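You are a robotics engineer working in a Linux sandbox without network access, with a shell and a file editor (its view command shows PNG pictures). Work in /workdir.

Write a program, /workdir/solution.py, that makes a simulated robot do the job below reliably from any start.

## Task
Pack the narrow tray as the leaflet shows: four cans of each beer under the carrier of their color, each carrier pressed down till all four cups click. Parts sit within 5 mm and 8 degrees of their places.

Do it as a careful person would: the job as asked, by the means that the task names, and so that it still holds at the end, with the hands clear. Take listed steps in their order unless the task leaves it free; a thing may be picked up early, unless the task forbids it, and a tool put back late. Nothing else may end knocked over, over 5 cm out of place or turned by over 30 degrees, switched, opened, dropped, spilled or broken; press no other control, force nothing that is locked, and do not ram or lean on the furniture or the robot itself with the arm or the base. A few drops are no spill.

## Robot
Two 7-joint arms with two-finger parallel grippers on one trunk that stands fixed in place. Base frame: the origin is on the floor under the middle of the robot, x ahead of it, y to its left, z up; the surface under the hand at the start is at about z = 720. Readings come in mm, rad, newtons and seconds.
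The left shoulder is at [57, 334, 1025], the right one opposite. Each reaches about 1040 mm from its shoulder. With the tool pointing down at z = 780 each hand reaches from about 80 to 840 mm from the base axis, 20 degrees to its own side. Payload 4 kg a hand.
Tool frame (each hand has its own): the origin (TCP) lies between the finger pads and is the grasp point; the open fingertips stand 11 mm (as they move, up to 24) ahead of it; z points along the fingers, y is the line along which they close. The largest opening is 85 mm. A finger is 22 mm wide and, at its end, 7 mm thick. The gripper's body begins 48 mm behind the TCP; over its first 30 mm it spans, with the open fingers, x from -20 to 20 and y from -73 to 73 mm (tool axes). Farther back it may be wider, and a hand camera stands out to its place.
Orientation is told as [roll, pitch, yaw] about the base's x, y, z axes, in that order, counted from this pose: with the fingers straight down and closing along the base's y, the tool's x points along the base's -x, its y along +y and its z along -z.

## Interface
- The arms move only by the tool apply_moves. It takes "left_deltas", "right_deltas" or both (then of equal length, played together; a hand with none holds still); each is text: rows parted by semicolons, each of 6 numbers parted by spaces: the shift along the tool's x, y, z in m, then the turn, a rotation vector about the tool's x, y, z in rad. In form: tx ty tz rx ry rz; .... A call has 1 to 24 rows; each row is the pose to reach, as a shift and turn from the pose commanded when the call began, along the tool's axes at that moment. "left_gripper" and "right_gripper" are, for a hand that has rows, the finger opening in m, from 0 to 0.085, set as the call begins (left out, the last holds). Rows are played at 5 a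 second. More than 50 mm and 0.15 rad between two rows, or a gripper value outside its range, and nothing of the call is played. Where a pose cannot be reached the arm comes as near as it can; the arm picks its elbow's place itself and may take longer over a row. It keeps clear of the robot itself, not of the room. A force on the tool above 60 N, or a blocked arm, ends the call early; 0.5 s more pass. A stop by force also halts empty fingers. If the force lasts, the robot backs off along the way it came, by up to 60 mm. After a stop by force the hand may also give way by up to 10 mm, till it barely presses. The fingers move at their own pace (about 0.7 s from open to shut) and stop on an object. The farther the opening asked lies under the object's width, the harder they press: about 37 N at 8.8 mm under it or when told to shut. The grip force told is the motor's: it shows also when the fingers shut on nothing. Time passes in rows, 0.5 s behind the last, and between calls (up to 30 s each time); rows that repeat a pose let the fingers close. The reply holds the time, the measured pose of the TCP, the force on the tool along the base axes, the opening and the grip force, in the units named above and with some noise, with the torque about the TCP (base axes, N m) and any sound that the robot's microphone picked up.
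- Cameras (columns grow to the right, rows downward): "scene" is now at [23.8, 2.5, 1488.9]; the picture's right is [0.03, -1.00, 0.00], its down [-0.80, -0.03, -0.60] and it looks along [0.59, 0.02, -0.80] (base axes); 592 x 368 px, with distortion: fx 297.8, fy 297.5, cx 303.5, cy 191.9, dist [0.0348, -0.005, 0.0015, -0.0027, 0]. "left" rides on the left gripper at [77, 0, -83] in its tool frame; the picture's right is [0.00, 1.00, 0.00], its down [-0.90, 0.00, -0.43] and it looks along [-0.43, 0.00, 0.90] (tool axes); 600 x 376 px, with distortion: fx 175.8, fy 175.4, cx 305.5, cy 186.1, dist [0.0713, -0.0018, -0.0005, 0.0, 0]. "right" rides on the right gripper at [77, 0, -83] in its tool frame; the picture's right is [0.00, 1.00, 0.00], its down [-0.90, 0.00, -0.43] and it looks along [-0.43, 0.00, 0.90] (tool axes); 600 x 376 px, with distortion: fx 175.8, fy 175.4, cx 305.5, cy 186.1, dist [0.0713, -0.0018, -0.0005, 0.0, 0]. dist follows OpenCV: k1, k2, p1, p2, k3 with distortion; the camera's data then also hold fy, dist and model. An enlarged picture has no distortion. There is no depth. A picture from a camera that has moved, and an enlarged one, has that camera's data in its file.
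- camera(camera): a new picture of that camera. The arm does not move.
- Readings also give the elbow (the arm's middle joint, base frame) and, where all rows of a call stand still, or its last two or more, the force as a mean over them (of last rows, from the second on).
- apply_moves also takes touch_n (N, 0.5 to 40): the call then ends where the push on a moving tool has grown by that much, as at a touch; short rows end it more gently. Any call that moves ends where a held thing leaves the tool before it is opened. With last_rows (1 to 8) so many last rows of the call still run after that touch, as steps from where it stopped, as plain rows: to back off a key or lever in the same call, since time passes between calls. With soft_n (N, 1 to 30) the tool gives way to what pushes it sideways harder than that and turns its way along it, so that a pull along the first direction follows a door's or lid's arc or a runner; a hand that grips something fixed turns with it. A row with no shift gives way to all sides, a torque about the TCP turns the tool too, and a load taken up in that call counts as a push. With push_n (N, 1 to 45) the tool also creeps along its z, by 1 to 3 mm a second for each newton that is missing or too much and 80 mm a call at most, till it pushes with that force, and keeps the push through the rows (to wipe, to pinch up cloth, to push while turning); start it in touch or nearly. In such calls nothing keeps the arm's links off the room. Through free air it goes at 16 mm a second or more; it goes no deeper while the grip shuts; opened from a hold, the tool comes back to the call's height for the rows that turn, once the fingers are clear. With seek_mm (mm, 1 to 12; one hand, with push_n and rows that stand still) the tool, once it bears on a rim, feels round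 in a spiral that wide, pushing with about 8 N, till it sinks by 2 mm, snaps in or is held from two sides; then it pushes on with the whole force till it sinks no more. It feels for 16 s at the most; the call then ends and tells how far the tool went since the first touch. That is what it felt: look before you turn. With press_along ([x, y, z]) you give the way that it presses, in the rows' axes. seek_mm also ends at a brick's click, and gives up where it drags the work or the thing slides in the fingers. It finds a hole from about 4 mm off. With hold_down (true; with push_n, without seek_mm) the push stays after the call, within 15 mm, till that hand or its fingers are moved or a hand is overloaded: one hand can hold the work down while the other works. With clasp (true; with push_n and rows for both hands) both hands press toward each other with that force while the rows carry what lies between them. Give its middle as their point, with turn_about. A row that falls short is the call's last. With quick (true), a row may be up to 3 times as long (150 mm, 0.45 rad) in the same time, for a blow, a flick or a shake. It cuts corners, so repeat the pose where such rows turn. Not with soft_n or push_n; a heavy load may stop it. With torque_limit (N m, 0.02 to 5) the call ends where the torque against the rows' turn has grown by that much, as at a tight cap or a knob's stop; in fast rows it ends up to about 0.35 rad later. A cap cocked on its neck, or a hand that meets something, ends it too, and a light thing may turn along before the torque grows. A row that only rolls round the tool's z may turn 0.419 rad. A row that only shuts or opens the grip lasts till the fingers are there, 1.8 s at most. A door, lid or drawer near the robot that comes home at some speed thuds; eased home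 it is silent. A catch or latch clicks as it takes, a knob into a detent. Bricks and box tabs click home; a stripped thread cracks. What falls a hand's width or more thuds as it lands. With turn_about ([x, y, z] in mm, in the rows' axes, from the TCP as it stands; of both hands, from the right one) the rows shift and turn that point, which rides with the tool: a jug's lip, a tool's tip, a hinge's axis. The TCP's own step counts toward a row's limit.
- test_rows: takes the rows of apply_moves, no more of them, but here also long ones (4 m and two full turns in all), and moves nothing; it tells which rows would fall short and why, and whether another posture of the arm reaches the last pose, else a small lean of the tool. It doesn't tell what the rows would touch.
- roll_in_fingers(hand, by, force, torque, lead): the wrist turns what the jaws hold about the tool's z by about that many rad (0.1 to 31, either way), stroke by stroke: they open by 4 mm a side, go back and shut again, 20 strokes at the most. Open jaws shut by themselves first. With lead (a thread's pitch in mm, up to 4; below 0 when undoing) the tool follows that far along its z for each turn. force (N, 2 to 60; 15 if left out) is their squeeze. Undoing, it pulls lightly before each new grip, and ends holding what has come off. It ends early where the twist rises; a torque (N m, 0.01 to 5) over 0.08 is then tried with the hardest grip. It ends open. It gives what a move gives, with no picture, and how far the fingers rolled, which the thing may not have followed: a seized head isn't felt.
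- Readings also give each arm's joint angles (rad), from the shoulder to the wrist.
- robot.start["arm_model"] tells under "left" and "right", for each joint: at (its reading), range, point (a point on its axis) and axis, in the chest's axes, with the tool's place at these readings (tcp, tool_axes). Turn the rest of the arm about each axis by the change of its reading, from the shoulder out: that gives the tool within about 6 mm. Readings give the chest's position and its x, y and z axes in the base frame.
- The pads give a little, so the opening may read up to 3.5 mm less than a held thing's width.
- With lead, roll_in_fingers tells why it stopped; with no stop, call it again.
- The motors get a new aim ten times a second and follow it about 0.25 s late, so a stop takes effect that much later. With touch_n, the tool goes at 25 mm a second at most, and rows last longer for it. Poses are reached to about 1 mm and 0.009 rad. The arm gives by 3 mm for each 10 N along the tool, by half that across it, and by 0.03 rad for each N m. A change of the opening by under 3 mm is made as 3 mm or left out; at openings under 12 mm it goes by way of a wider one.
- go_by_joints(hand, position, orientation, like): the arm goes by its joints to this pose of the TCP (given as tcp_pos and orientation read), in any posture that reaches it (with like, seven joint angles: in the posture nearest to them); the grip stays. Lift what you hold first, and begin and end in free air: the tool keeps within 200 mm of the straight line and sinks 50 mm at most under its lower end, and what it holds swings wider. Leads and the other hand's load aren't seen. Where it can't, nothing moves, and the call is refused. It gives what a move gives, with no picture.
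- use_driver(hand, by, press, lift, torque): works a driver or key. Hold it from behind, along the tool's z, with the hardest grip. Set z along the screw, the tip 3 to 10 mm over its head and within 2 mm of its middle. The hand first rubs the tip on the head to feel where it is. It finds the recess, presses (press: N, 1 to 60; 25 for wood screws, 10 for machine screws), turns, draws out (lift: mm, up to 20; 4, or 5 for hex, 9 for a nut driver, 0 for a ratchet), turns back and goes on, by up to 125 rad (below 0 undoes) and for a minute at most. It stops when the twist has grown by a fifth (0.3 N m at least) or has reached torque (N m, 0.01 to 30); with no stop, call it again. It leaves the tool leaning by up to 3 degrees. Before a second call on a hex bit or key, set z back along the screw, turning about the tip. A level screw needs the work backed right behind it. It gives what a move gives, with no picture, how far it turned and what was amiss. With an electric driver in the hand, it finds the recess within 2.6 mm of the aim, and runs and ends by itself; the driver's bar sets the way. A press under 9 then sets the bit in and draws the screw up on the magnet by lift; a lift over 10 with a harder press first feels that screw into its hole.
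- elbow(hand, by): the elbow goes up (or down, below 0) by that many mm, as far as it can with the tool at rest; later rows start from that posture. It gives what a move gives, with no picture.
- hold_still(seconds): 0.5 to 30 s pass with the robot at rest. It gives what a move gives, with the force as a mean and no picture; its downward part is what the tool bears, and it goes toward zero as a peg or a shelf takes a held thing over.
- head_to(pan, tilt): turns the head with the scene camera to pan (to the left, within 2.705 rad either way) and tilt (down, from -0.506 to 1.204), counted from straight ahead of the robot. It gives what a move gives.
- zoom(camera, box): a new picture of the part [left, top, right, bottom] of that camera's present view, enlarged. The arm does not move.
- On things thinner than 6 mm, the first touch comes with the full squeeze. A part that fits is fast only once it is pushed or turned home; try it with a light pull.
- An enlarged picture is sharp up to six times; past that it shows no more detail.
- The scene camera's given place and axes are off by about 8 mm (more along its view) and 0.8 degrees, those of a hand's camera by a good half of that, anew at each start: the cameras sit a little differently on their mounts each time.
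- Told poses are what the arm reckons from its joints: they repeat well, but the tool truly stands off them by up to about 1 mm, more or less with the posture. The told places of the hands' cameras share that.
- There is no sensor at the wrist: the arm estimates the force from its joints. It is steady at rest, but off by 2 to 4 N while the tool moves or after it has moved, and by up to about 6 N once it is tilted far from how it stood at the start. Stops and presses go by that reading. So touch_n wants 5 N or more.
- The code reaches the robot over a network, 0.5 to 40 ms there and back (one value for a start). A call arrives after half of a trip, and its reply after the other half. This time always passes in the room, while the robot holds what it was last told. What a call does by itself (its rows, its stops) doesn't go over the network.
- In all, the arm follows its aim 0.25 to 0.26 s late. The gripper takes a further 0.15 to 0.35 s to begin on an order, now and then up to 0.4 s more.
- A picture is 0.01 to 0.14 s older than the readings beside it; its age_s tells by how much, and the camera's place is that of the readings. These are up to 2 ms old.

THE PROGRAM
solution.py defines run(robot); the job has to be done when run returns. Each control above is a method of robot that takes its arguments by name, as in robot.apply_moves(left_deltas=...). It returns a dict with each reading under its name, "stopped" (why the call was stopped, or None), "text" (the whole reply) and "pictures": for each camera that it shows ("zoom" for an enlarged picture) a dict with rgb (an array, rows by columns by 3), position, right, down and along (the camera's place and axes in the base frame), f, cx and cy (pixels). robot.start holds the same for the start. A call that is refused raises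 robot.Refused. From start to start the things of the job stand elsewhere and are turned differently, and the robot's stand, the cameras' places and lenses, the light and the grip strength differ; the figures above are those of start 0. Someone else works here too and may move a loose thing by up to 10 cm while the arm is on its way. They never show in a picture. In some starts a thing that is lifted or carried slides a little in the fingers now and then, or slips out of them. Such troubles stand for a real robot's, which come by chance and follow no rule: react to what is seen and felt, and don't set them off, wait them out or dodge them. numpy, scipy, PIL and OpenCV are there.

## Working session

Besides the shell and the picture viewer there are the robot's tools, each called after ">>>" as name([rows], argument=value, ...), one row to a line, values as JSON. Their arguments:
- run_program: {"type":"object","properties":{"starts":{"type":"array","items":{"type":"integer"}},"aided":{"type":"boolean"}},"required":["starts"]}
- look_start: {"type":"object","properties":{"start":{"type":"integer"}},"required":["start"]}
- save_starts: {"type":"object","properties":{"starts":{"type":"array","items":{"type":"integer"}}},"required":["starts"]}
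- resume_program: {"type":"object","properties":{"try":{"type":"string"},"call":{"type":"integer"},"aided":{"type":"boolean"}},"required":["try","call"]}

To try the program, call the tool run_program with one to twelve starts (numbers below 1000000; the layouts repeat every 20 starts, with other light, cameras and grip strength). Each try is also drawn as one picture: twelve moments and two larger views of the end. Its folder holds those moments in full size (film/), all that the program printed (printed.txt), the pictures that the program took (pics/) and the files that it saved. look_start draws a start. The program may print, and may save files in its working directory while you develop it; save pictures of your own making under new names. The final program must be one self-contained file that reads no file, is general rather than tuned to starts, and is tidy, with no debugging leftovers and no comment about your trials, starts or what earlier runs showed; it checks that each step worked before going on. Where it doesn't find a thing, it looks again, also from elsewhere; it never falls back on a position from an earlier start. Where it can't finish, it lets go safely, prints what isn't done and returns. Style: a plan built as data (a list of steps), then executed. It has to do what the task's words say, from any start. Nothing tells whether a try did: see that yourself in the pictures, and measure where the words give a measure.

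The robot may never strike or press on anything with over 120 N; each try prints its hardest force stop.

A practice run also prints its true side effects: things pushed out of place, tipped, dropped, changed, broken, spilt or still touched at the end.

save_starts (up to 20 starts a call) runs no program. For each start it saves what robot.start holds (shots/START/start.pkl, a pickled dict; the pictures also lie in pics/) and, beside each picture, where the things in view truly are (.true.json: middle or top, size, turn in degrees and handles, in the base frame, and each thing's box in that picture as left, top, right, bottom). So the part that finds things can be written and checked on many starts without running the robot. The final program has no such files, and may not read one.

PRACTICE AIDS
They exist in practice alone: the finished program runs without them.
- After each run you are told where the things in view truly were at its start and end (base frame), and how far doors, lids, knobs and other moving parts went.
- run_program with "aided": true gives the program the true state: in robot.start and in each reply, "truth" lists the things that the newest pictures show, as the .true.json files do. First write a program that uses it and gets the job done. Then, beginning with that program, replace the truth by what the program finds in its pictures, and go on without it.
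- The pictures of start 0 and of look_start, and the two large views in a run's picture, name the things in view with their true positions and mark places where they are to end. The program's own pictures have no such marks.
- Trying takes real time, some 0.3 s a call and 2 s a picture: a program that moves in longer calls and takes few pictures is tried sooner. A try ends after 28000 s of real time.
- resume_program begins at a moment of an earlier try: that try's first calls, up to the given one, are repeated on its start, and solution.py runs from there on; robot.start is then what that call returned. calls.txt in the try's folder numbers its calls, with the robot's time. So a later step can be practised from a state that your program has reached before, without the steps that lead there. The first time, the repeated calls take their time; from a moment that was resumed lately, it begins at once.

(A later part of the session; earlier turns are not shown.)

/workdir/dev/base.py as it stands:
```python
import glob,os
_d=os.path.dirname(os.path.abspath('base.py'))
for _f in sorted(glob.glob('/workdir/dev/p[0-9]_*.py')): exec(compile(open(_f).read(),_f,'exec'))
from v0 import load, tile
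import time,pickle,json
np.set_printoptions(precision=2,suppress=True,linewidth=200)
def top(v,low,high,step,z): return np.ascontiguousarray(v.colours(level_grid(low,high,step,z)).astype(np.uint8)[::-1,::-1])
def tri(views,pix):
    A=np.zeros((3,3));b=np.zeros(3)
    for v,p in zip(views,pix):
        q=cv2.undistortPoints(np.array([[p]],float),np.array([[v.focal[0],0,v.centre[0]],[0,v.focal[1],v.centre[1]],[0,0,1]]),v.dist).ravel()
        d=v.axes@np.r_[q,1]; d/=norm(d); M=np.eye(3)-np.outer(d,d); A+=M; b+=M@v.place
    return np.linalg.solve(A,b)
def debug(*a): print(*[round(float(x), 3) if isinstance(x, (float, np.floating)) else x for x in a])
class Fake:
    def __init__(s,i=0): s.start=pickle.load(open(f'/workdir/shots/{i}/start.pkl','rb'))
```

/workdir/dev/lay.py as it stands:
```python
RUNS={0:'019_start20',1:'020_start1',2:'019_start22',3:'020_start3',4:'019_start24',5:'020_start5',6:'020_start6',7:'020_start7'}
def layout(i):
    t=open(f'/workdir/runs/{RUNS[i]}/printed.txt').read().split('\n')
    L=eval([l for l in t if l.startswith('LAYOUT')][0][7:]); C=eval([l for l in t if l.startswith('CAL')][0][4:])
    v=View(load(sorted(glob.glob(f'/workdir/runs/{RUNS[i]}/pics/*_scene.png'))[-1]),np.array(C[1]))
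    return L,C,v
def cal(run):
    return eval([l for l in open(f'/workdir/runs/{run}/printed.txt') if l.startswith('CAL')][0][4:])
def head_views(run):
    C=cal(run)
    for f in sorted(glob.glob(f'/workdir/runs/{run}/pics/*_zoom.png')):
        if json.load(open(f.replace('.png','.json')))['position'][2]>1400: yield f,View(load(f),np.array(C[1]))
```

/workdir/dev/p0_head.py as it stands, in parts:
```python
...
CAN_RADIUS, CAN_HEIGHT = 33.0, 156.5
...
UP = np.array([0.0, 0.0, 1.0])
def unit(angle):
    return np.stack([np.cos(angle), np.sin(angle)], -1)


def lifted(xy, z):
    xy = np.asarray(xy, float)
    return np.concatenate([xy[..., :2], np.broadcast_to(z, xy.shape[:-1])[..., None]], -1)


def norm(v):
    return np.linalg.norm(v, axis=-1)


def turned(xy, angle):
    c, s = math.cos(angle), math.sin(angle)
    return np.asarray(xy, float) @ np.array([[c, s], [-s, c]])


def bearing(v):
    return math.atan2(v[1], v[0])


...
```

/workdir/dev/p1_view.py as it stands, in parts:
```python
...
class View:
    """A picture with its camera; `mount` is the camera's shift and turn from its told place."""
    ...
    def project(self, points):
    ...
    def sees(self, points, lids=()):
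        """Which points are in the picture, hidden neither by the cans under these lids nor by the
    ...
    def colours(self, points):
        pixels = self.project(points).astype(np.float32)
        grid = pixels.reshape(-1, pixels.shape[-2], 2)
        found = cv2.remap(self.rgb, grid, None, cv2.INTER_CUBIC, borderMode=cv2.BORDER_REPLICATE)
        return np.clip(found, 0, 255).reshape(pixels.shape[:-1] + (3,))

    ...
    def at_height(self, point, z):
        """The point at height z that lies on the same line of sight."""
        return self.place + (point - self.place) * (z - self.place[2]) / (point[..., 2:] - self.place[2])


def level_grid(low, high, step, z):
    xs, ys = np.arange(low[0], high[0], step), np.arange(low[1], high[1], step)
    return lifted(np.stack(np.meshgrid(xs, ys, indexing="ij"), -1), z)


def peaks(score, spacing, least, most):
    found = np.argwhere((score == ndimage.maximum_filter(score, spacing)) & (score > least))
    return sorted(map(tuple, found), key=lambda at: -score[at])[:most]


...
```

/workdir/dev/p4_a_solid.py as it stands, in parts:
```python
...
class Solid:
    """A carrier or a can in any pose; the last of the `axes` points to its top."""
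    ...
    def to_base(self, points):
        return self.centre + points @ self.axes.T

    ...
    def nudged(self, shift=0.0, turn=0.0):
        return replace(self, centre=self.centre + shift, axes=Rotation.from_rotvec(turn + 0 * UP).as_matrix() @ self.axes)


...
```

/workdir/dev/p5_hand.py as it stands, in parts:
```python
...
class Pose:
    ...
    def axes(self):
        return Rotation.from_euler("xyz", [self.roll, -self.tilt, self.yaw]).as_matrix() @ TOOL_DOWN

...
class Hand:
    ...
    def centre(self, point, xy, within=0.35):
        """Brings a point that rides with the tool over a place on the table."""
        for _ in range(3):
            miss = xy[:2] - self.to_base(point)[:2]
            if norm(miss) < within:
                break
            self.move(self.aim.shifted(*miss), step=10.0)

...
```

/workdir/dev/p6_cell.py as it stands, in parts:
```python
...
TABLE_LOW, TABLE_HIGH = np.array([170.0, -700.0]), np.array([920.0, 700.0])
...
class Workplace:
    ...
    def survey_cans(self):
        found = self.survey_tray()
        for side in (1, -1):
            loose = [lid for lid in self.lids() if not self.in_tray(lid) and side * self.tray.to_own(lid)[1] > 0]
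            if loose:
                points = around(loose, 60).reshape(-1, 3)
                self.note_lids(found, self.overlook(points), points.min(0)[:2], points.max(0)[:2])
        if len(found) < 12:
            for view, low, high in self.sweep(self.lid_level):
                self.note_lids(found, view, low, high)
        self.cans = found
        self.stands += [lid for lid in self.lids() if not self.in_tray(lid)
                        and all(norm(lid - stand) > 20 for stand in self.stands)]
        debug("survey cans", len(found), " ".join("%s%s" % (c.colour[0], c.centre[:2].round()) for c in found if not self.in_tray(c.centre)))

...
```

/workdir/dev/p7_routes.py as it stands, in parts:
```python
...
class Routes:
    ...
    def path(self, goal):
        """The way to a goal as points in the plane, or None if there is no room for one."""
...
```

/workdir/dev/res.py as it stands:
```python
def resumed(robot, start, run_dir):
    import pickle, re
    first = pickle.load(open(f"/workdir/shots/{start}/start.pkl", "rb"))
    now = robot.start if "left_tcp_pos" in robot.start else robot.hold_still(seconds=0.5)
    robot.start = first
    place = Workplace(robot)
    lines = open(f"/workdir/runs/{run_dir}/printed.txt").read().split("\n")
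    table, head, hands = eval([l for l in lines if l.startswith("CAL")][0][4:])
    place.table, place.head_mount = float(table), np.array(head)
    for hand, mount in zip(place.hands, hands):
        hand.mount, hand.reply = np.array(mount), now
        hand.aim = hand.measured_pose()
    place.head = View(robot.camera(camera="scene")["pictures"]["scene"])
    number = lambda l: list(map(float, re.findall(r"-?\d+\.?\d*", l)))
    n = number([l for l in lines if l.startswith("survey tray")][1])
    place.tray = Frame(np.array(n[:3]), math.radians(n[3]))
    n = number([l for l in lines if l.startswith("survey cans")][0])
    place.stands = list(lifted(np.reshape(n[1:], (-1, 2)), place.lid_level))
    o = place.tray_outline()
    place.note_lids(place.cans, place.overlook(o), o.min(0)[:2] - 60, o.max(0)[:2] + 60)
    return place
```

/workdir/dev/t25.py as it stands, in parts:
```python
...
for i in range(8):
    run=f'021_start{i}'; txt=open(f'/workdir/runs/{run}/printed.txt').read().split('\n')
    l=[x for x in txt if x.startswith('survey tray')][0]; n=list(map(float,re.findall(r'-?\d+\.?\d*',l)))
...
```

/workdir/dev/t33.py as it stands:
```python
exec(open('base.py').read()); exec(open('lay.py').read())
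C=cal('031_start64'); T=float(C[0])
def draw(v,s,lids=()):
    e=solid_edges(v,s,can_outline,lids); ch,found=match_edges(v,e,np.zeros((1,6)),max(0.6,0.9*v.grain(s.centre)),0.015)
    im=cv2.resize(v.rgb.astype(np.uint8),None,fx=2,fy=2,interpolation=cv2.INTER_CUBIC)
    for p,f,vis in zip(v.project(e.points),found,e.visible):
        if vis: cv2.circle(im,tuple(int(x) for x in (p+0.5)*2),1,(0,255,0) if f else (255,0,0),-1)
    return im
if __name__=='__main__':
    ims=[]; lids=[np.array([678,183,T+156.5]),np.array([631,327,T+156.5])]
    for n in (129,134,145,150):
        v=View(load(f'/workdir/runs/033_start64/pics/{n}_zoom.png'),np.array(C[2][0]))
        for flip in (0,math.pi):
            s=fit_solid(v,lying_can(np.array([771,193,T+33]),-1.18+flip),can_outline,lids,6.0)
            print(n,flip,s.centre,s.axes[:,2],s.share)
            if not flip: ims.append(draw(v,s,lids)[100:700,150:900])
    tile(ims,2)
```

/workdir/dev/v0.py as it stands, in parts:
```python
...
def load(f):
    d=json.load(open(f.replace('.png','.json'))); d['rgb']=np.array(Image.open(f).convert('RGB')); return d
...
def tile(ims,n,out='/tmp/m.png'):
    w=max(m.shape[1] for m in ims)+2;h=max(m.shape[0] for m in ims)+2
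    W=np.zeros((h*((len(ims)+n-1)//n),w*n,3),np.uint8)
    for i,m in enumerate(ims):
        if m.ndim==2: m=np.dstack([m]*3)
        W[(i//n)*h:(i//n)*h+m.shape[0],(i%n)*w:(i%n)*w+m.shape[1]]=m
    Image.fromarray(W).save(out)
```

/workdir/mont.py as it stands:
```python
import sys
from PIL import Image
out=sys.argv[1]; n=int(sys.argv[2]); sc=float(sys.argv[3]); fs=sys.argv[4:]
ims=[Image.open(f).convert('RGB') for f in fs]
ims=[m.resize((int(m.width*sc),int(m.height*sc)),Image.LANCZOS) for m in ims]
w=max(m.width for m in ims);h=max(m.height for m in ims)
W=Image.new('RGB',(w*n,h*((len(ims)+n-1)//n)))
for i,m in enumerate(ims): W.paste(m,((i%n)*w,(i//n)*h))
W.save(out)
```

View /tmp/m.png

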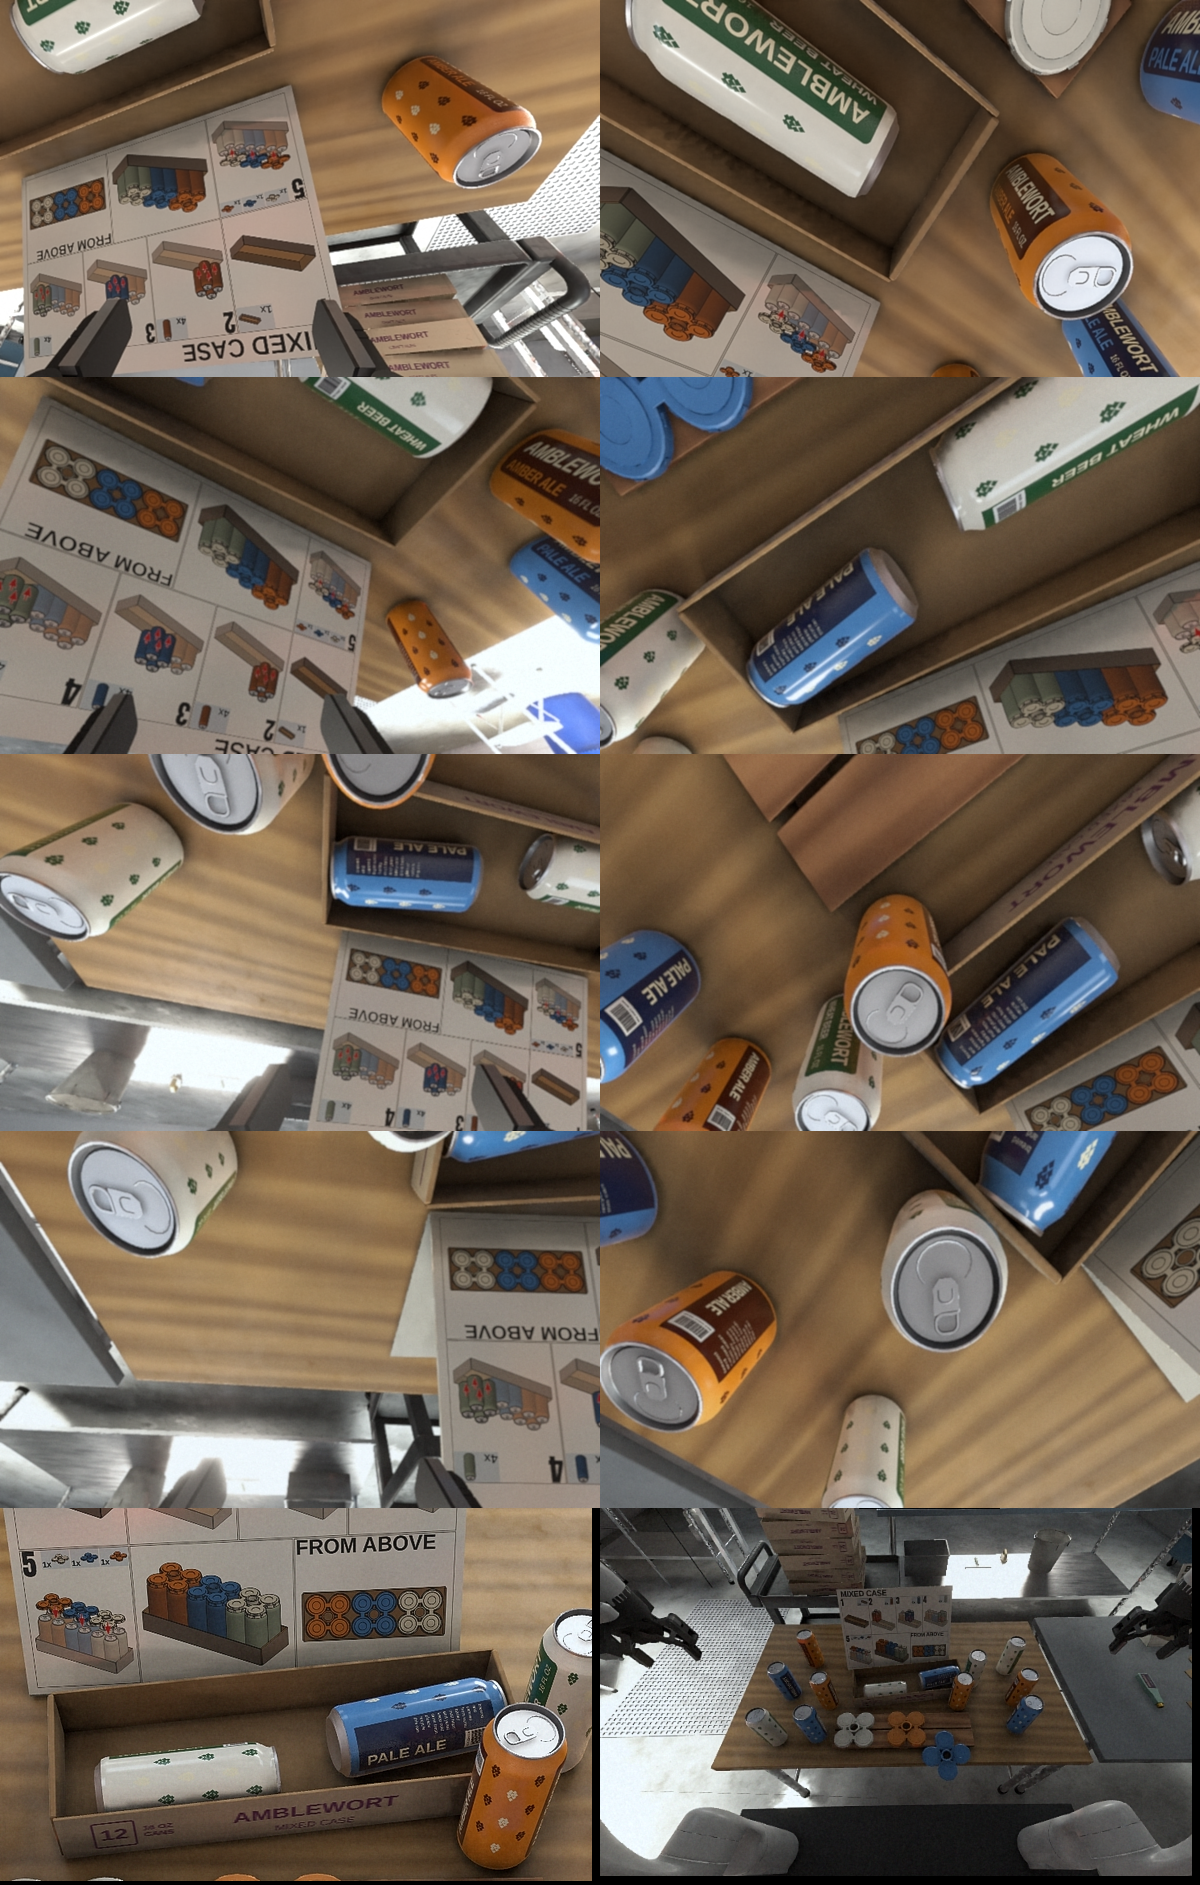

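```bash
cd /workdir/dev && cat > p4_fallen.py <<'EOF'


# ---------------------------------------------------------------- fallen cans

CAN_PROFILE = np.array([[24.5, 0], [31.6, 6.8], [CAN_RADIUS, 9.5], [CAN_RADIUS, 142], [26.8, 153],
                        [26.8, CAN_HEIGHT]]) - [0, CAN_HEIGHT / 2]
CAN_HULL = np.concatenate([lifted(r * unit(np.arange(16) * math.pi / 8), h) for r, h in CAN_PROFILE])


def can_outline(eye):
    """A can's contour, and the circles at its two ends and at those of its printed sleeve."""
    facing, arcs = bearing(eye), [math.pi * (eye[2] < CAN_PROFILE[0, 1])]
    for (r, h), (next_r, next_h) in zip(CAN_PROFILE, CAN_PROFILE[1:]):
        cosine = (r + (eye[2] - h) * (next_r - r) / (next_h - h)) / max(norm(eye[:2]), 1e-6)
        arcs.append(math.acos(np.clip(cosine, -1, 1)))
        for way in unit(facing + np.array([-1, 1]) * arcs[-1])[:2 * (abs(cosine) < 1)]:
            ends = lifted(way * [[r], [next_r]], np.array([h, next_h]))
            points = np.linspace(*ends, int(norm(ends[1] - ends[0]) / 2.5) + 2)[1:-1]
            yield points, np.tile(ends[1] - ends[0], (len(points), 1)), np.zeros(len(points))
    rim = math.pi if eye[2] > CAN_PROFILE[-1, 1] else min(arcs[5], arcs[4] + 0.2)
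    for (r, h), arc in zip(CAN_PROFILE[[0, 1, 4, 5]], (max(arcs[:2]), max(arcs[1:3]), arcs[4], rim)):
        ways = lifted(unit(facing + np.arange(-arc, arc, 2.5 / r)), 0.0)
        yield r * ways + h * UP, np.cross(UP, ways), np.zeros(len(ways))


def underside(can):
    return can.to_base(CAN_HULL)[:, 2].min()


def resting_can(point, yaw, rise):
    """A can whose lowest edge is level with the point, and whose axis rises toward `yaw` by an angle."""
    can = Solid(point, Rotation.from_euler("yz", [math.pi / 2 - rise, yaw]).as_matrix())
    return can.nudged((point[2] - underside(can)) * UP)


def unlike_table(colours, valid):
    """From -1 for the hue of the table and the tray to 1 for hues far from it; 0 where nothing is known."""
    hues = np.log(colours + 8) @ [[1, -1], [0, 2], [-1, -1]]
    return (np.clip((norm(hues - np.median(hues[valid], 0)) - 0.38) / 0.12, -1, 1) * valid).astype(np.float32)


def guess_fallen_cans(view, low, high, table, is_free):
    """Poses in which a can would cover a patch of unlike colour within a box of the table, the likeliest
    first. `is_free` tells which points the view shows with no known thing before or behind them."""
    step, reach = 4.0, 45
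    grid = level_grid(low, high, step, table + CAN_RADIUS)
    valid = is_free(view, grid.reshape(-1, 3)).reshape(grid.shape[:2])
    if valid.sum() < 500:
        return []
    unlike, middle = unlike_table(view.colours(grid), valid), grid[valid].mean(0)
    poses = [resting_can(lifted(middle, table), yaw, rise) for rise in (0.0, 0.3, 0.6, 0.95)
             for yaw in np.arange(0, 2 * math.pi if rise else math.pi, math.pi / 18)]
    best, which = np.zeros(valid.shape), np.zeros(valid.shape, int)
    for index, pose in enumerate(poses):
        cells = (view.at_height(pose.to_base(CAN_HULL), middle[2]) - middle)[:, 1::-1] / step + reach
        shape = cv2.fillConvexPoly(np.zeros((2 * reach + 1,) * 2, np.float32), cv2.convexHull(np.rint(cells).astype(int)), 1)
        shape -= 0.7 * (cv2.dilate(shape, np.ones((7, 7))) - shape)
        score = cv2.filter2D(unlike, -1, shape, borderType=cv2.BORDER_CONSTANT) / 700 - 0.1 * abs(pose.axes[2, 2])
        best, which = np.maximum(best, score), np.where(score > best, index, which)
    return [replace(poses[which[at]].nudged(grid[at] - middle), share=best[at]) for at in peaks(best, 21, 0.2, 6)]
EOF
cat > t35.py <<'EOF'
exec(open('t33.py').read().split("if __name__")[0])
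import re,sys
def ctx(run,calrun,k=-1):
    C=cal(calrun); T=float(C[0]); L=open(f'/workdir/runs/{run}/printed.txt').read().split('\n')
    num=lambda l:list(map(float,re.findall(r"-?\d+\.?\d*",l)))
    n=num([l for l in L if l.startswith('survey cans')][k]); lids=list(lifted(np.reshape(n[1:],(-1,2)),T+156.5))
    return C,T,lids
def hullim(v,s,im,col):
    p=v.project(s.to_base(CAN_HULL)); cv2.polylines(im,[cv2.convexHull(np.rint(p).astype(np.int32))],True,col,1)
    cv2.putText(im,'%.2f'%s.share,tuple(np.rint(p.mean(0)).astype(int).tolist()),0,0.5,col,2)
def show(run,calrun,files,extra=[],rack=(405,0)):
    C,T,lids=ctx(run,calrun); lids+= [np.array([*e,T+159.5]) for e in extra]; ims=[]
    for f,cam in files:
        v=View(load(f'/workdir/runs/{run}/pics/{f}.png'),np.array(C[1] if cam<0 else C[2][cam]))
        def free(v,P):
            G=v.at_height(P,T)
            return v.sees(P,lids)&(np.abs(G[:,1]-rack[1])<600)&(G[:,0]>rack[0]-115)&(G[:,0]<rack[0]+575)
        t=time.time(); gs=guess_fallen_cans(v,TABLE_LOW,TABLE_HIGH,T,free); print(f,time.time()-t,[(g.centre.round(),g.axes[:,2],round(g.share,2)) for g in gs])
        im=v.rgb.astype(np.uint8).copy()
        for g in gs: hullim(v,g,im,(0,255,0))
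        ims.append(im)
        hues=np.log(v.rgb+8)@[[1,-1],[0,2],[-1,-1]]; grid=level_grid(TABLE_LOW,TABLE_HIGH,4.0,T+33); val=free(v,grid.reshape(-1,3)).reshape(grid.shape[:2])
        med=np.median((np.log(v.colours(grid)+8)@[[1,-1],[0,2],[-1,-1]])[val],0)
        ims.append(np.clip(norm(hues-med)*255,0,255).astype(np.uint8))
    return ims
if __name__=='__main__':
    ims=show('036_start60','031_start60',[('093_zoom',0),('126_zoom',1),('157_zoom',1),(os.path.basename(sorted(glob.glob('/workdir/runs/036_start60/pics/*zoom.png'))[-1])[:-4],-1)])
    ims+=show('033_start64','031_start64',[('129_zoom',0),('118_zoom',-1)],[(547,77)],(405,-90))
    tile(ims,2)
EOF
python3 t35.py
```

```text
093_zoom 0.4598240852355957 [(array([578.,  76., 753.]), array([0., 1., 0.]), np.float64(0.71)), (array([758.,   4., 772.]), array([0.17, 0.94, 0.3 ]), np.float64(0.47)), (array([786.,  76., 772.]), array([-0.48, -0.83,  0.3 ]), np.float64(0.47)), (array([506., 308., 798.]), array([-0.29,  0.5 ,  0.81]), np.float64(0.26)), (array([462.,  28., 798.]), array([0.58, 0.  , 0.81]), np.float64(0.24))]
126_zoom 0.4342935085296631 [(array([ 622., -140.,  753.]), array([-0.34,  0.94,  0.  ]), np.float64(1.03)), (array([762., 104., 798.]), array([-0.57, -0.1 ,  0.81]), np.float64(0.54)), (array([ 778., -108.,  753.]), array([-0.5 ,  0.87,  0.  ]), np.float64(0.36)), (array([ 434., -124.,  753.]), array([0., 1., 0.]), np.float64(0.31))]
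157_zoom 0.4334414005279541 [(array([ 618., -132.,  753.]), array([-0.17,  0.98,  0.  ]), np.float64(0.9)), (array([774., 116., 772.]), array([-0.73, -0.61,  0.3 ]), np.float64(0.51)), (array([ 718., -452.,  753.]), array([-0.64,  0.77,  0.  ]), np.float64(0.22)), (array([ 762., -500.,  753.]), array([-0.77,  0.64,  0.  ]), np.float64(0.21)), (array([738., -72., 787.]), array([-0.71, -0.41,  0.56]), np.float64(0.21)), (array([ 662., -280.,  753.]), array([-0.77,  0.64,  0.  ]), np.float64(0.21))]
207_zoom 0.45393848419189453 [(array([ 622., -144.,  753.]), array([-0.17,  0.98,  0.  ]), np.float64(0.88)), (array([758.,  80., 787.]), array([-0.81, -0.14,  0.56]), np.float64(0.52)), (array([738., -84., 787.]), array([-0.78,  0.28,  0.56]), np.float64(0.22))]
129_zoom 0.44863319396972656 [(array([770., 192., 754.]), array([-0.34,  0.94,  0.  ]), np.float64(0.77)), (array([830.,  12., 754.]), array([0.98, 0.17, 0.  ]), np.float64(0.24))]
118_zoom 0.451740026473999 [(array([ 378., -232.,  787.]), array([-0.78, -0.28,  0.56]), np.float64(0.99)), (array([386., -72., 754.]), array([0.64, 0.77, 0.  ]), np.float64(0.49)), (array([ 398., -540.,  799.]), array([ 0.1 , -0.57,  0.81]), np.float64(0.44)), (array([ 438., -404.,  787.]), array([ 0.53, -0.63,  0.56]), np.float64(0.43)), (array([ 566., -540.,  772.]), array([ 0.61, -0.73,  0.3 ]), np.float64(0.38)), (array([ 626., -408.,  754.]), array([0.17, 0.98, 0.  ]), np.float64(0.26))]
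```

View /tmp/m.png

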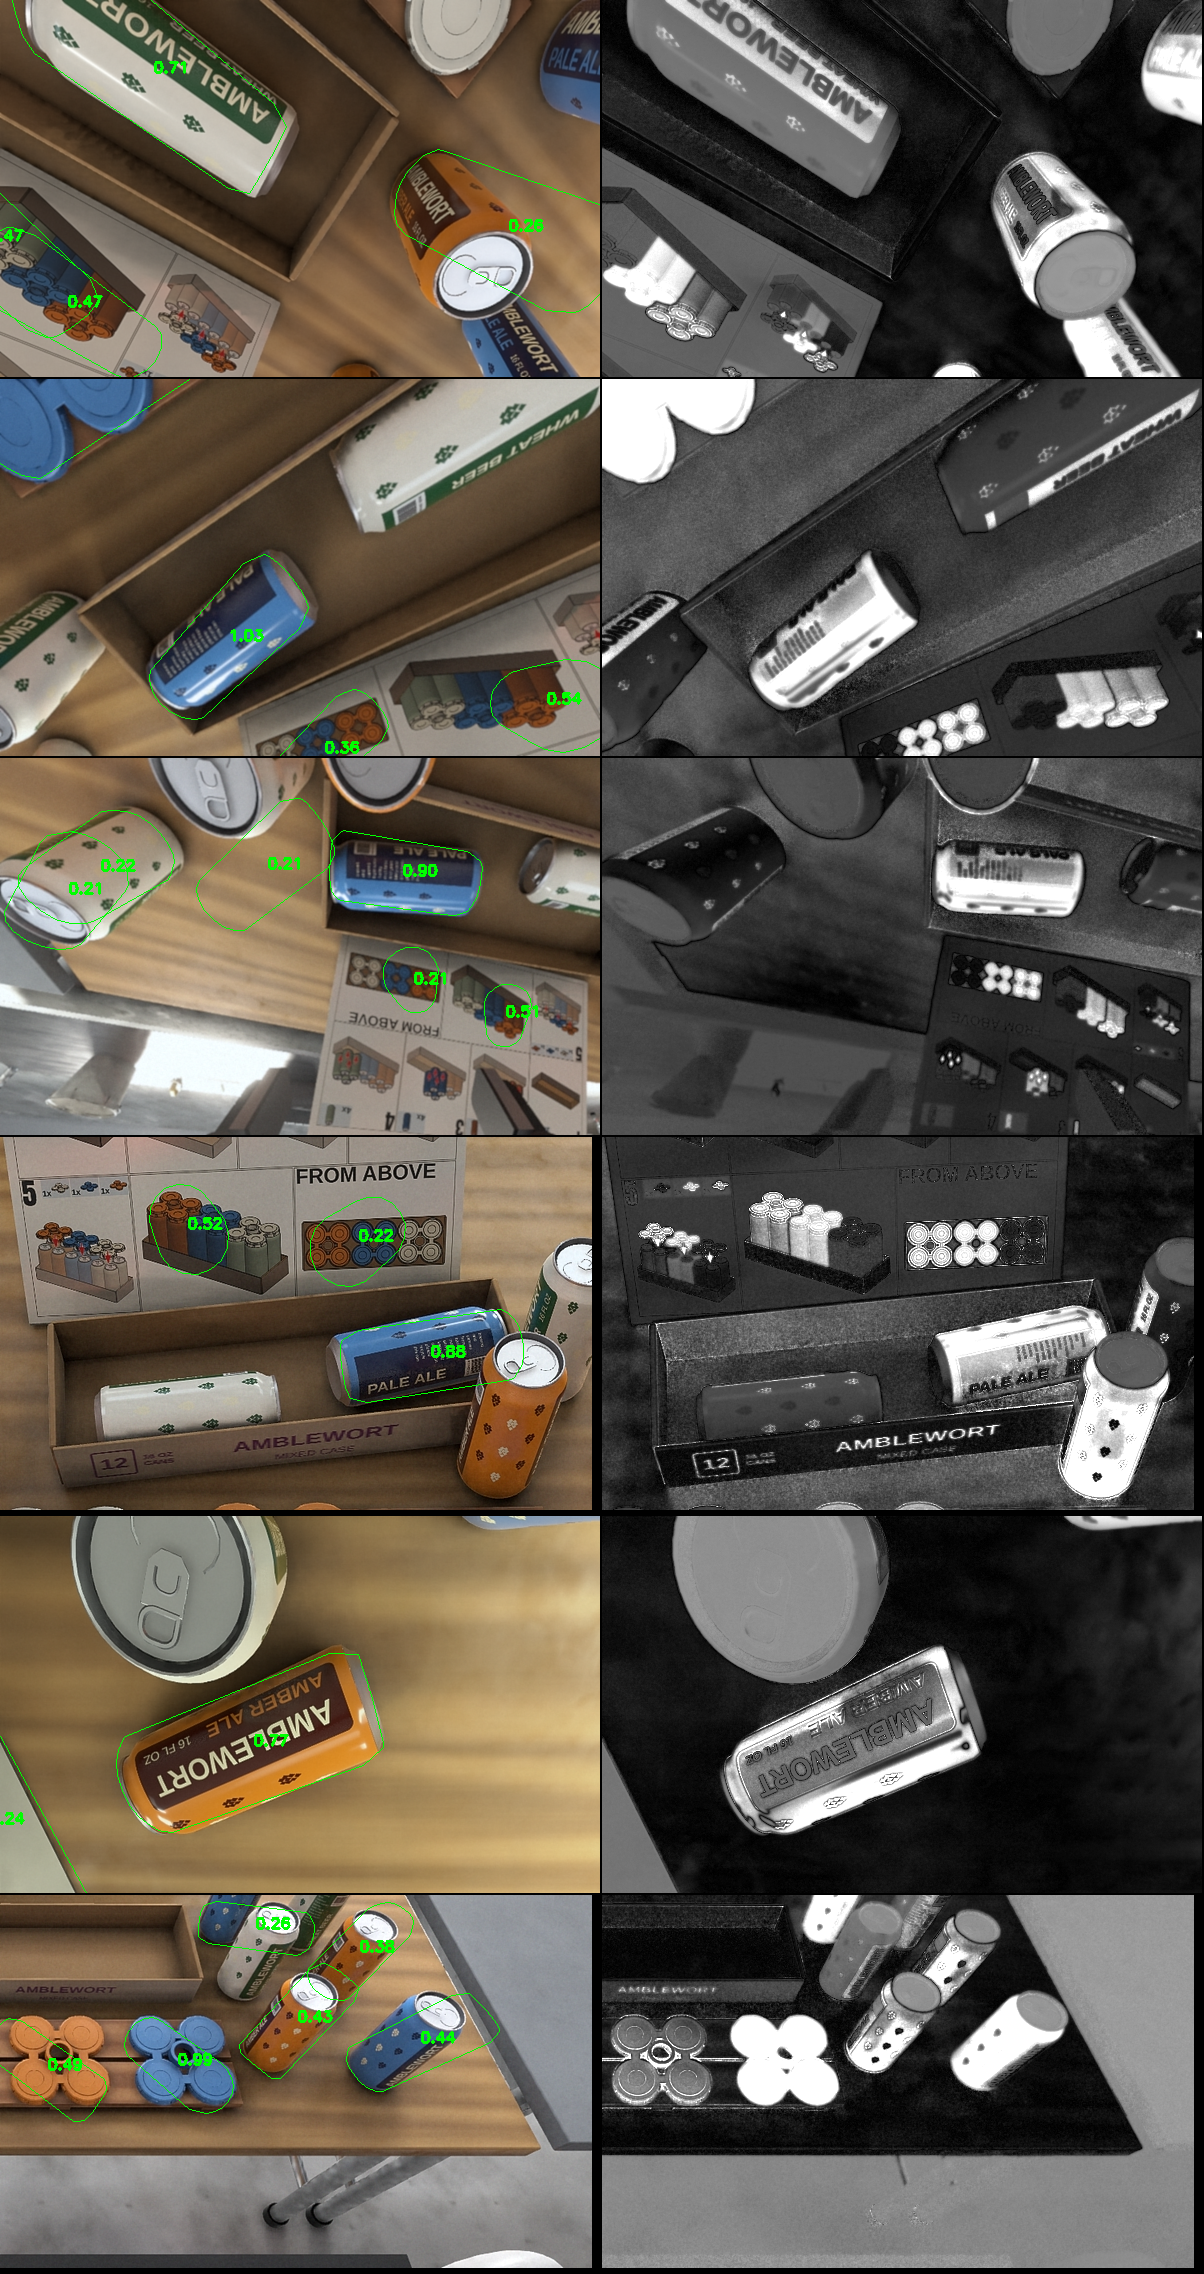

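```bash
cd /workdir/dev && cat > t36.py <<'EOF'
exec(open('t33.py').read().split("if __name__")[0])
import re
ims=[]
for s in range(60,68):
    run=f'031_start{s}'; C=cal(run); T=float(C[0])
    l=[l for l in open(f'/workdir/runs/{run}/printed.txt') if l.startswith('survey carriers')][0]
    P=np.array([list(map(float,m.split())) for m in re.findall(r'\[([^\]]*)\]',l)]); rack=np.array([np.median(P[:,0]),P[:,1].mean()])
    v=View(load(sorted(glob.glob(f'/workdir/runs/{run}/pics/*_scene.png'))[1]),np.array(C[1]))
    im=top(v,rack+(200,-320),rack+(600,320),1.0,T)
    for y in (-250,-200,200,250): cv2.line(im,(320-y,0),(320-y,400),(255,0,0),1)
    for x in (290,330): cv2.line(im,(0,600-x),(640,600-x),(255,0,0),1)
    ims.append(im); print(s,rack)
tile(ims,2)
EOF
python3 t36.py; cd ../runs/033_start64; python3 /workdir/mont.py /tmp/m2.png 2 1.3 pics/124_scene.png pics/149_left.png pics/144_left.png pics/128_left.png
```

```text
60 [407.    7.1]
61 [305.6  10.2]
62 [457.5  -41.63]
63 [304.7 110.5]
64 [404.5  -90.07]
65 [355.1 -38.8]
66 [355.7  -39.07]
67 [305.9   60.97]
```

View /tmp/m.png

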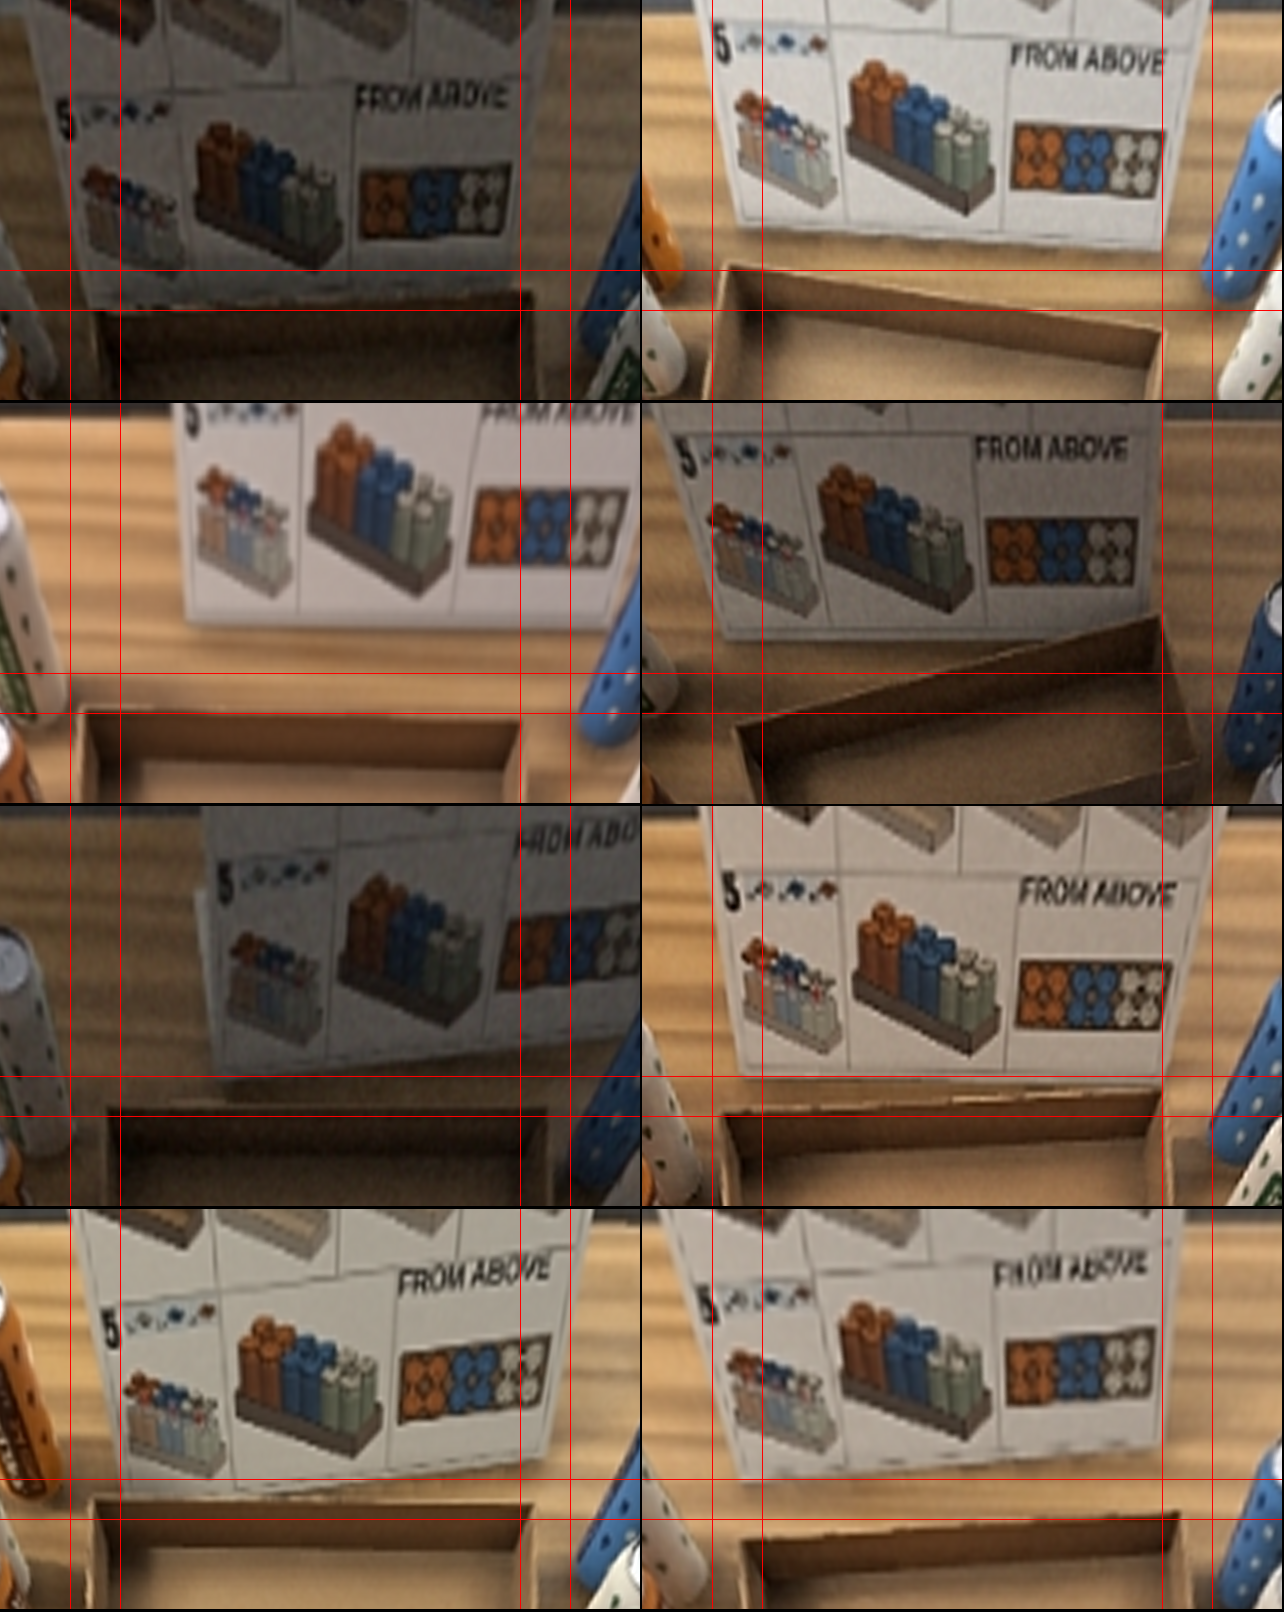

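View /tmp/m2.png

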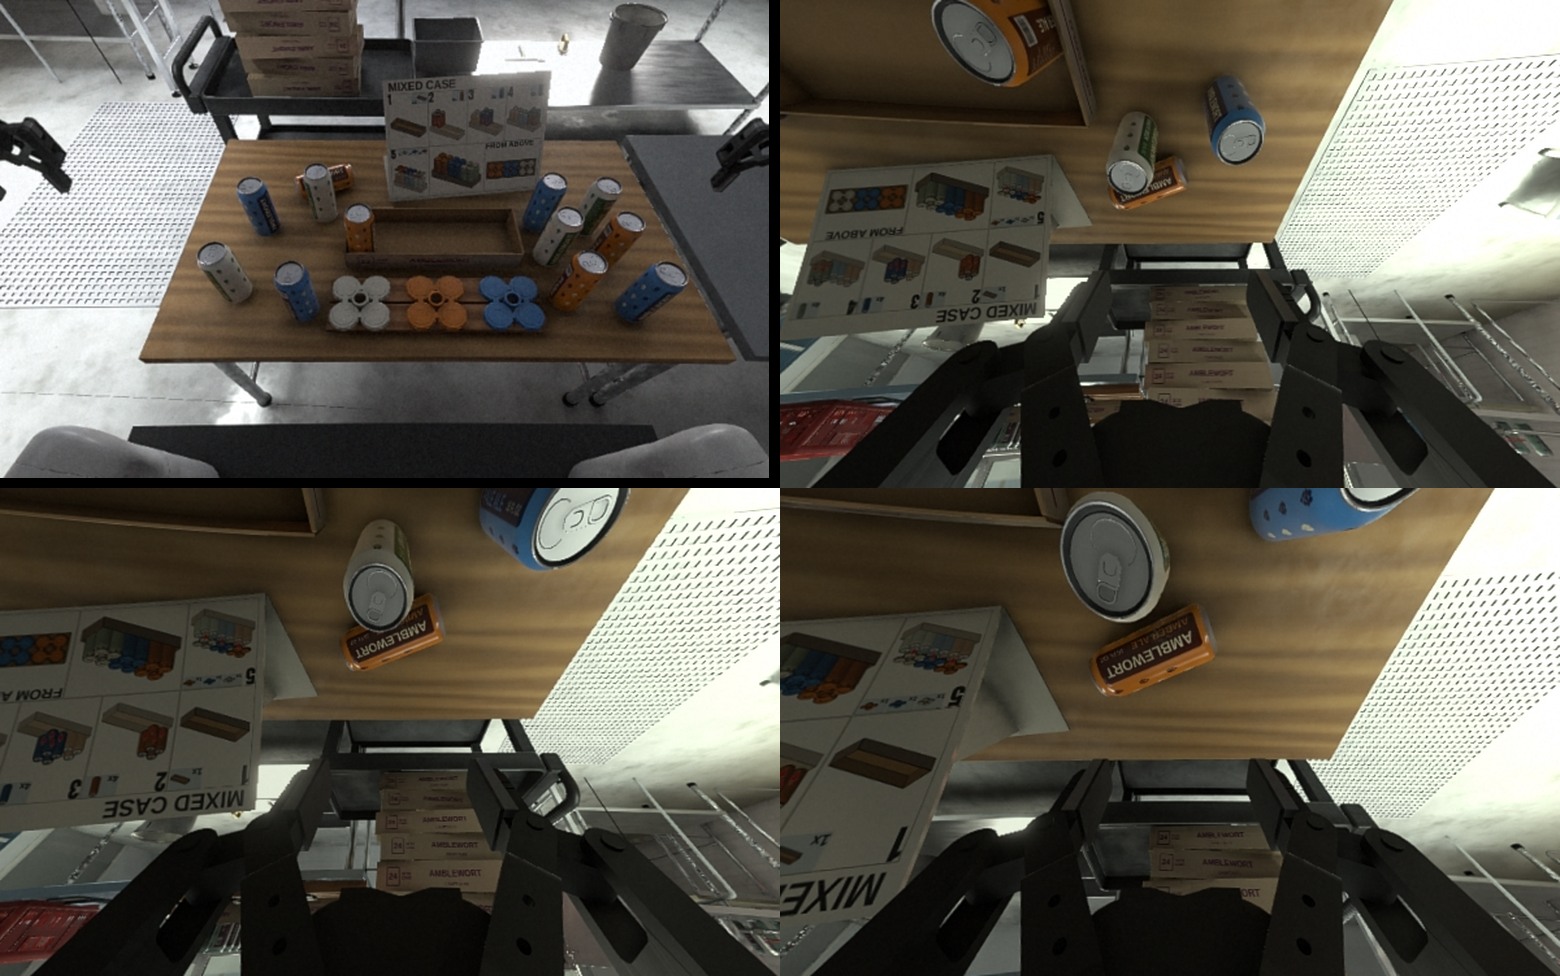

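```bash
cd /workdir/dev && cat > t37.py <<'EOF'
exec(open('t33.py').read().split("if __name__")[0])
R='/workdir/runs/033_start64/pics/'
A=View(load(R+'149_left.png'),np.array(C[2][0])); B=View(load(R+'144_left.png'),np.array(C[2][0])); S=View(load(R+'124_scene.png'),np.array(C[1])); D=View(load(R+'128_left.png'),np.array(C[2][0]))
q=lambda x,y:(np.array([x,y])+0.5)/1.3-0.5
print(T)
bl=tri([A,B,S,D],[q(270,155),q(265,106),q(391,199),q(222,118)])
tl=tri([A,B,S],[q(266,318),q(256,322),q(384,79)])
bk=tri([A,B,D],[q(311,226),q(317,208),q(289,243)])
def ray(v,p,z):
    u=cv2.undistortPoints(np.array([[p]],float),np.array([[v.focal[0],0,v.centre[0]],[0,v.focal[1],v.centre[1]],[0,0,1]]),v.dist).ravel(); d=v.axes@np.r_[u,1]; return v.place+d*(z-v.place[2])/d[2]
br=ray(A,q(48,170),T); tr=ray(S,q(550,70),tl[2])
print(bl,tl,bk,br,tr,ray(A,q(311,226),T),ray(D,q(289,243),T)); print(norm(br-bl),norm(tl-bl),norm(tr-tl),norm(bk-bl))
yaw=bearing(tl-tr)-math.pi/2; print(math.degrees(yaw),[turned((p-bl)[:2],-yaw) for p in (tl,bk,br,tr)])
EOF
python3 t37.py
```

```text
720.6331754764064
[723.46  12.62 730.3 ] [884.81  25.83 980.95] [915.02  32.1  722.69] [ 773.38 -408.    720.63] [ 929.03 -386.18  980.95] [918.73  28.76 720.63] [916.34  32.39 720.63]
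423.6786486966762 298.38359304720075 414.36971192279015 192.69420276395866
6.126056801792063 [array([161.83,  -4.09]), array([192.54,  -1.08]), array([   4.74, -423.54]), array([ 161.83, -418.46])]
```

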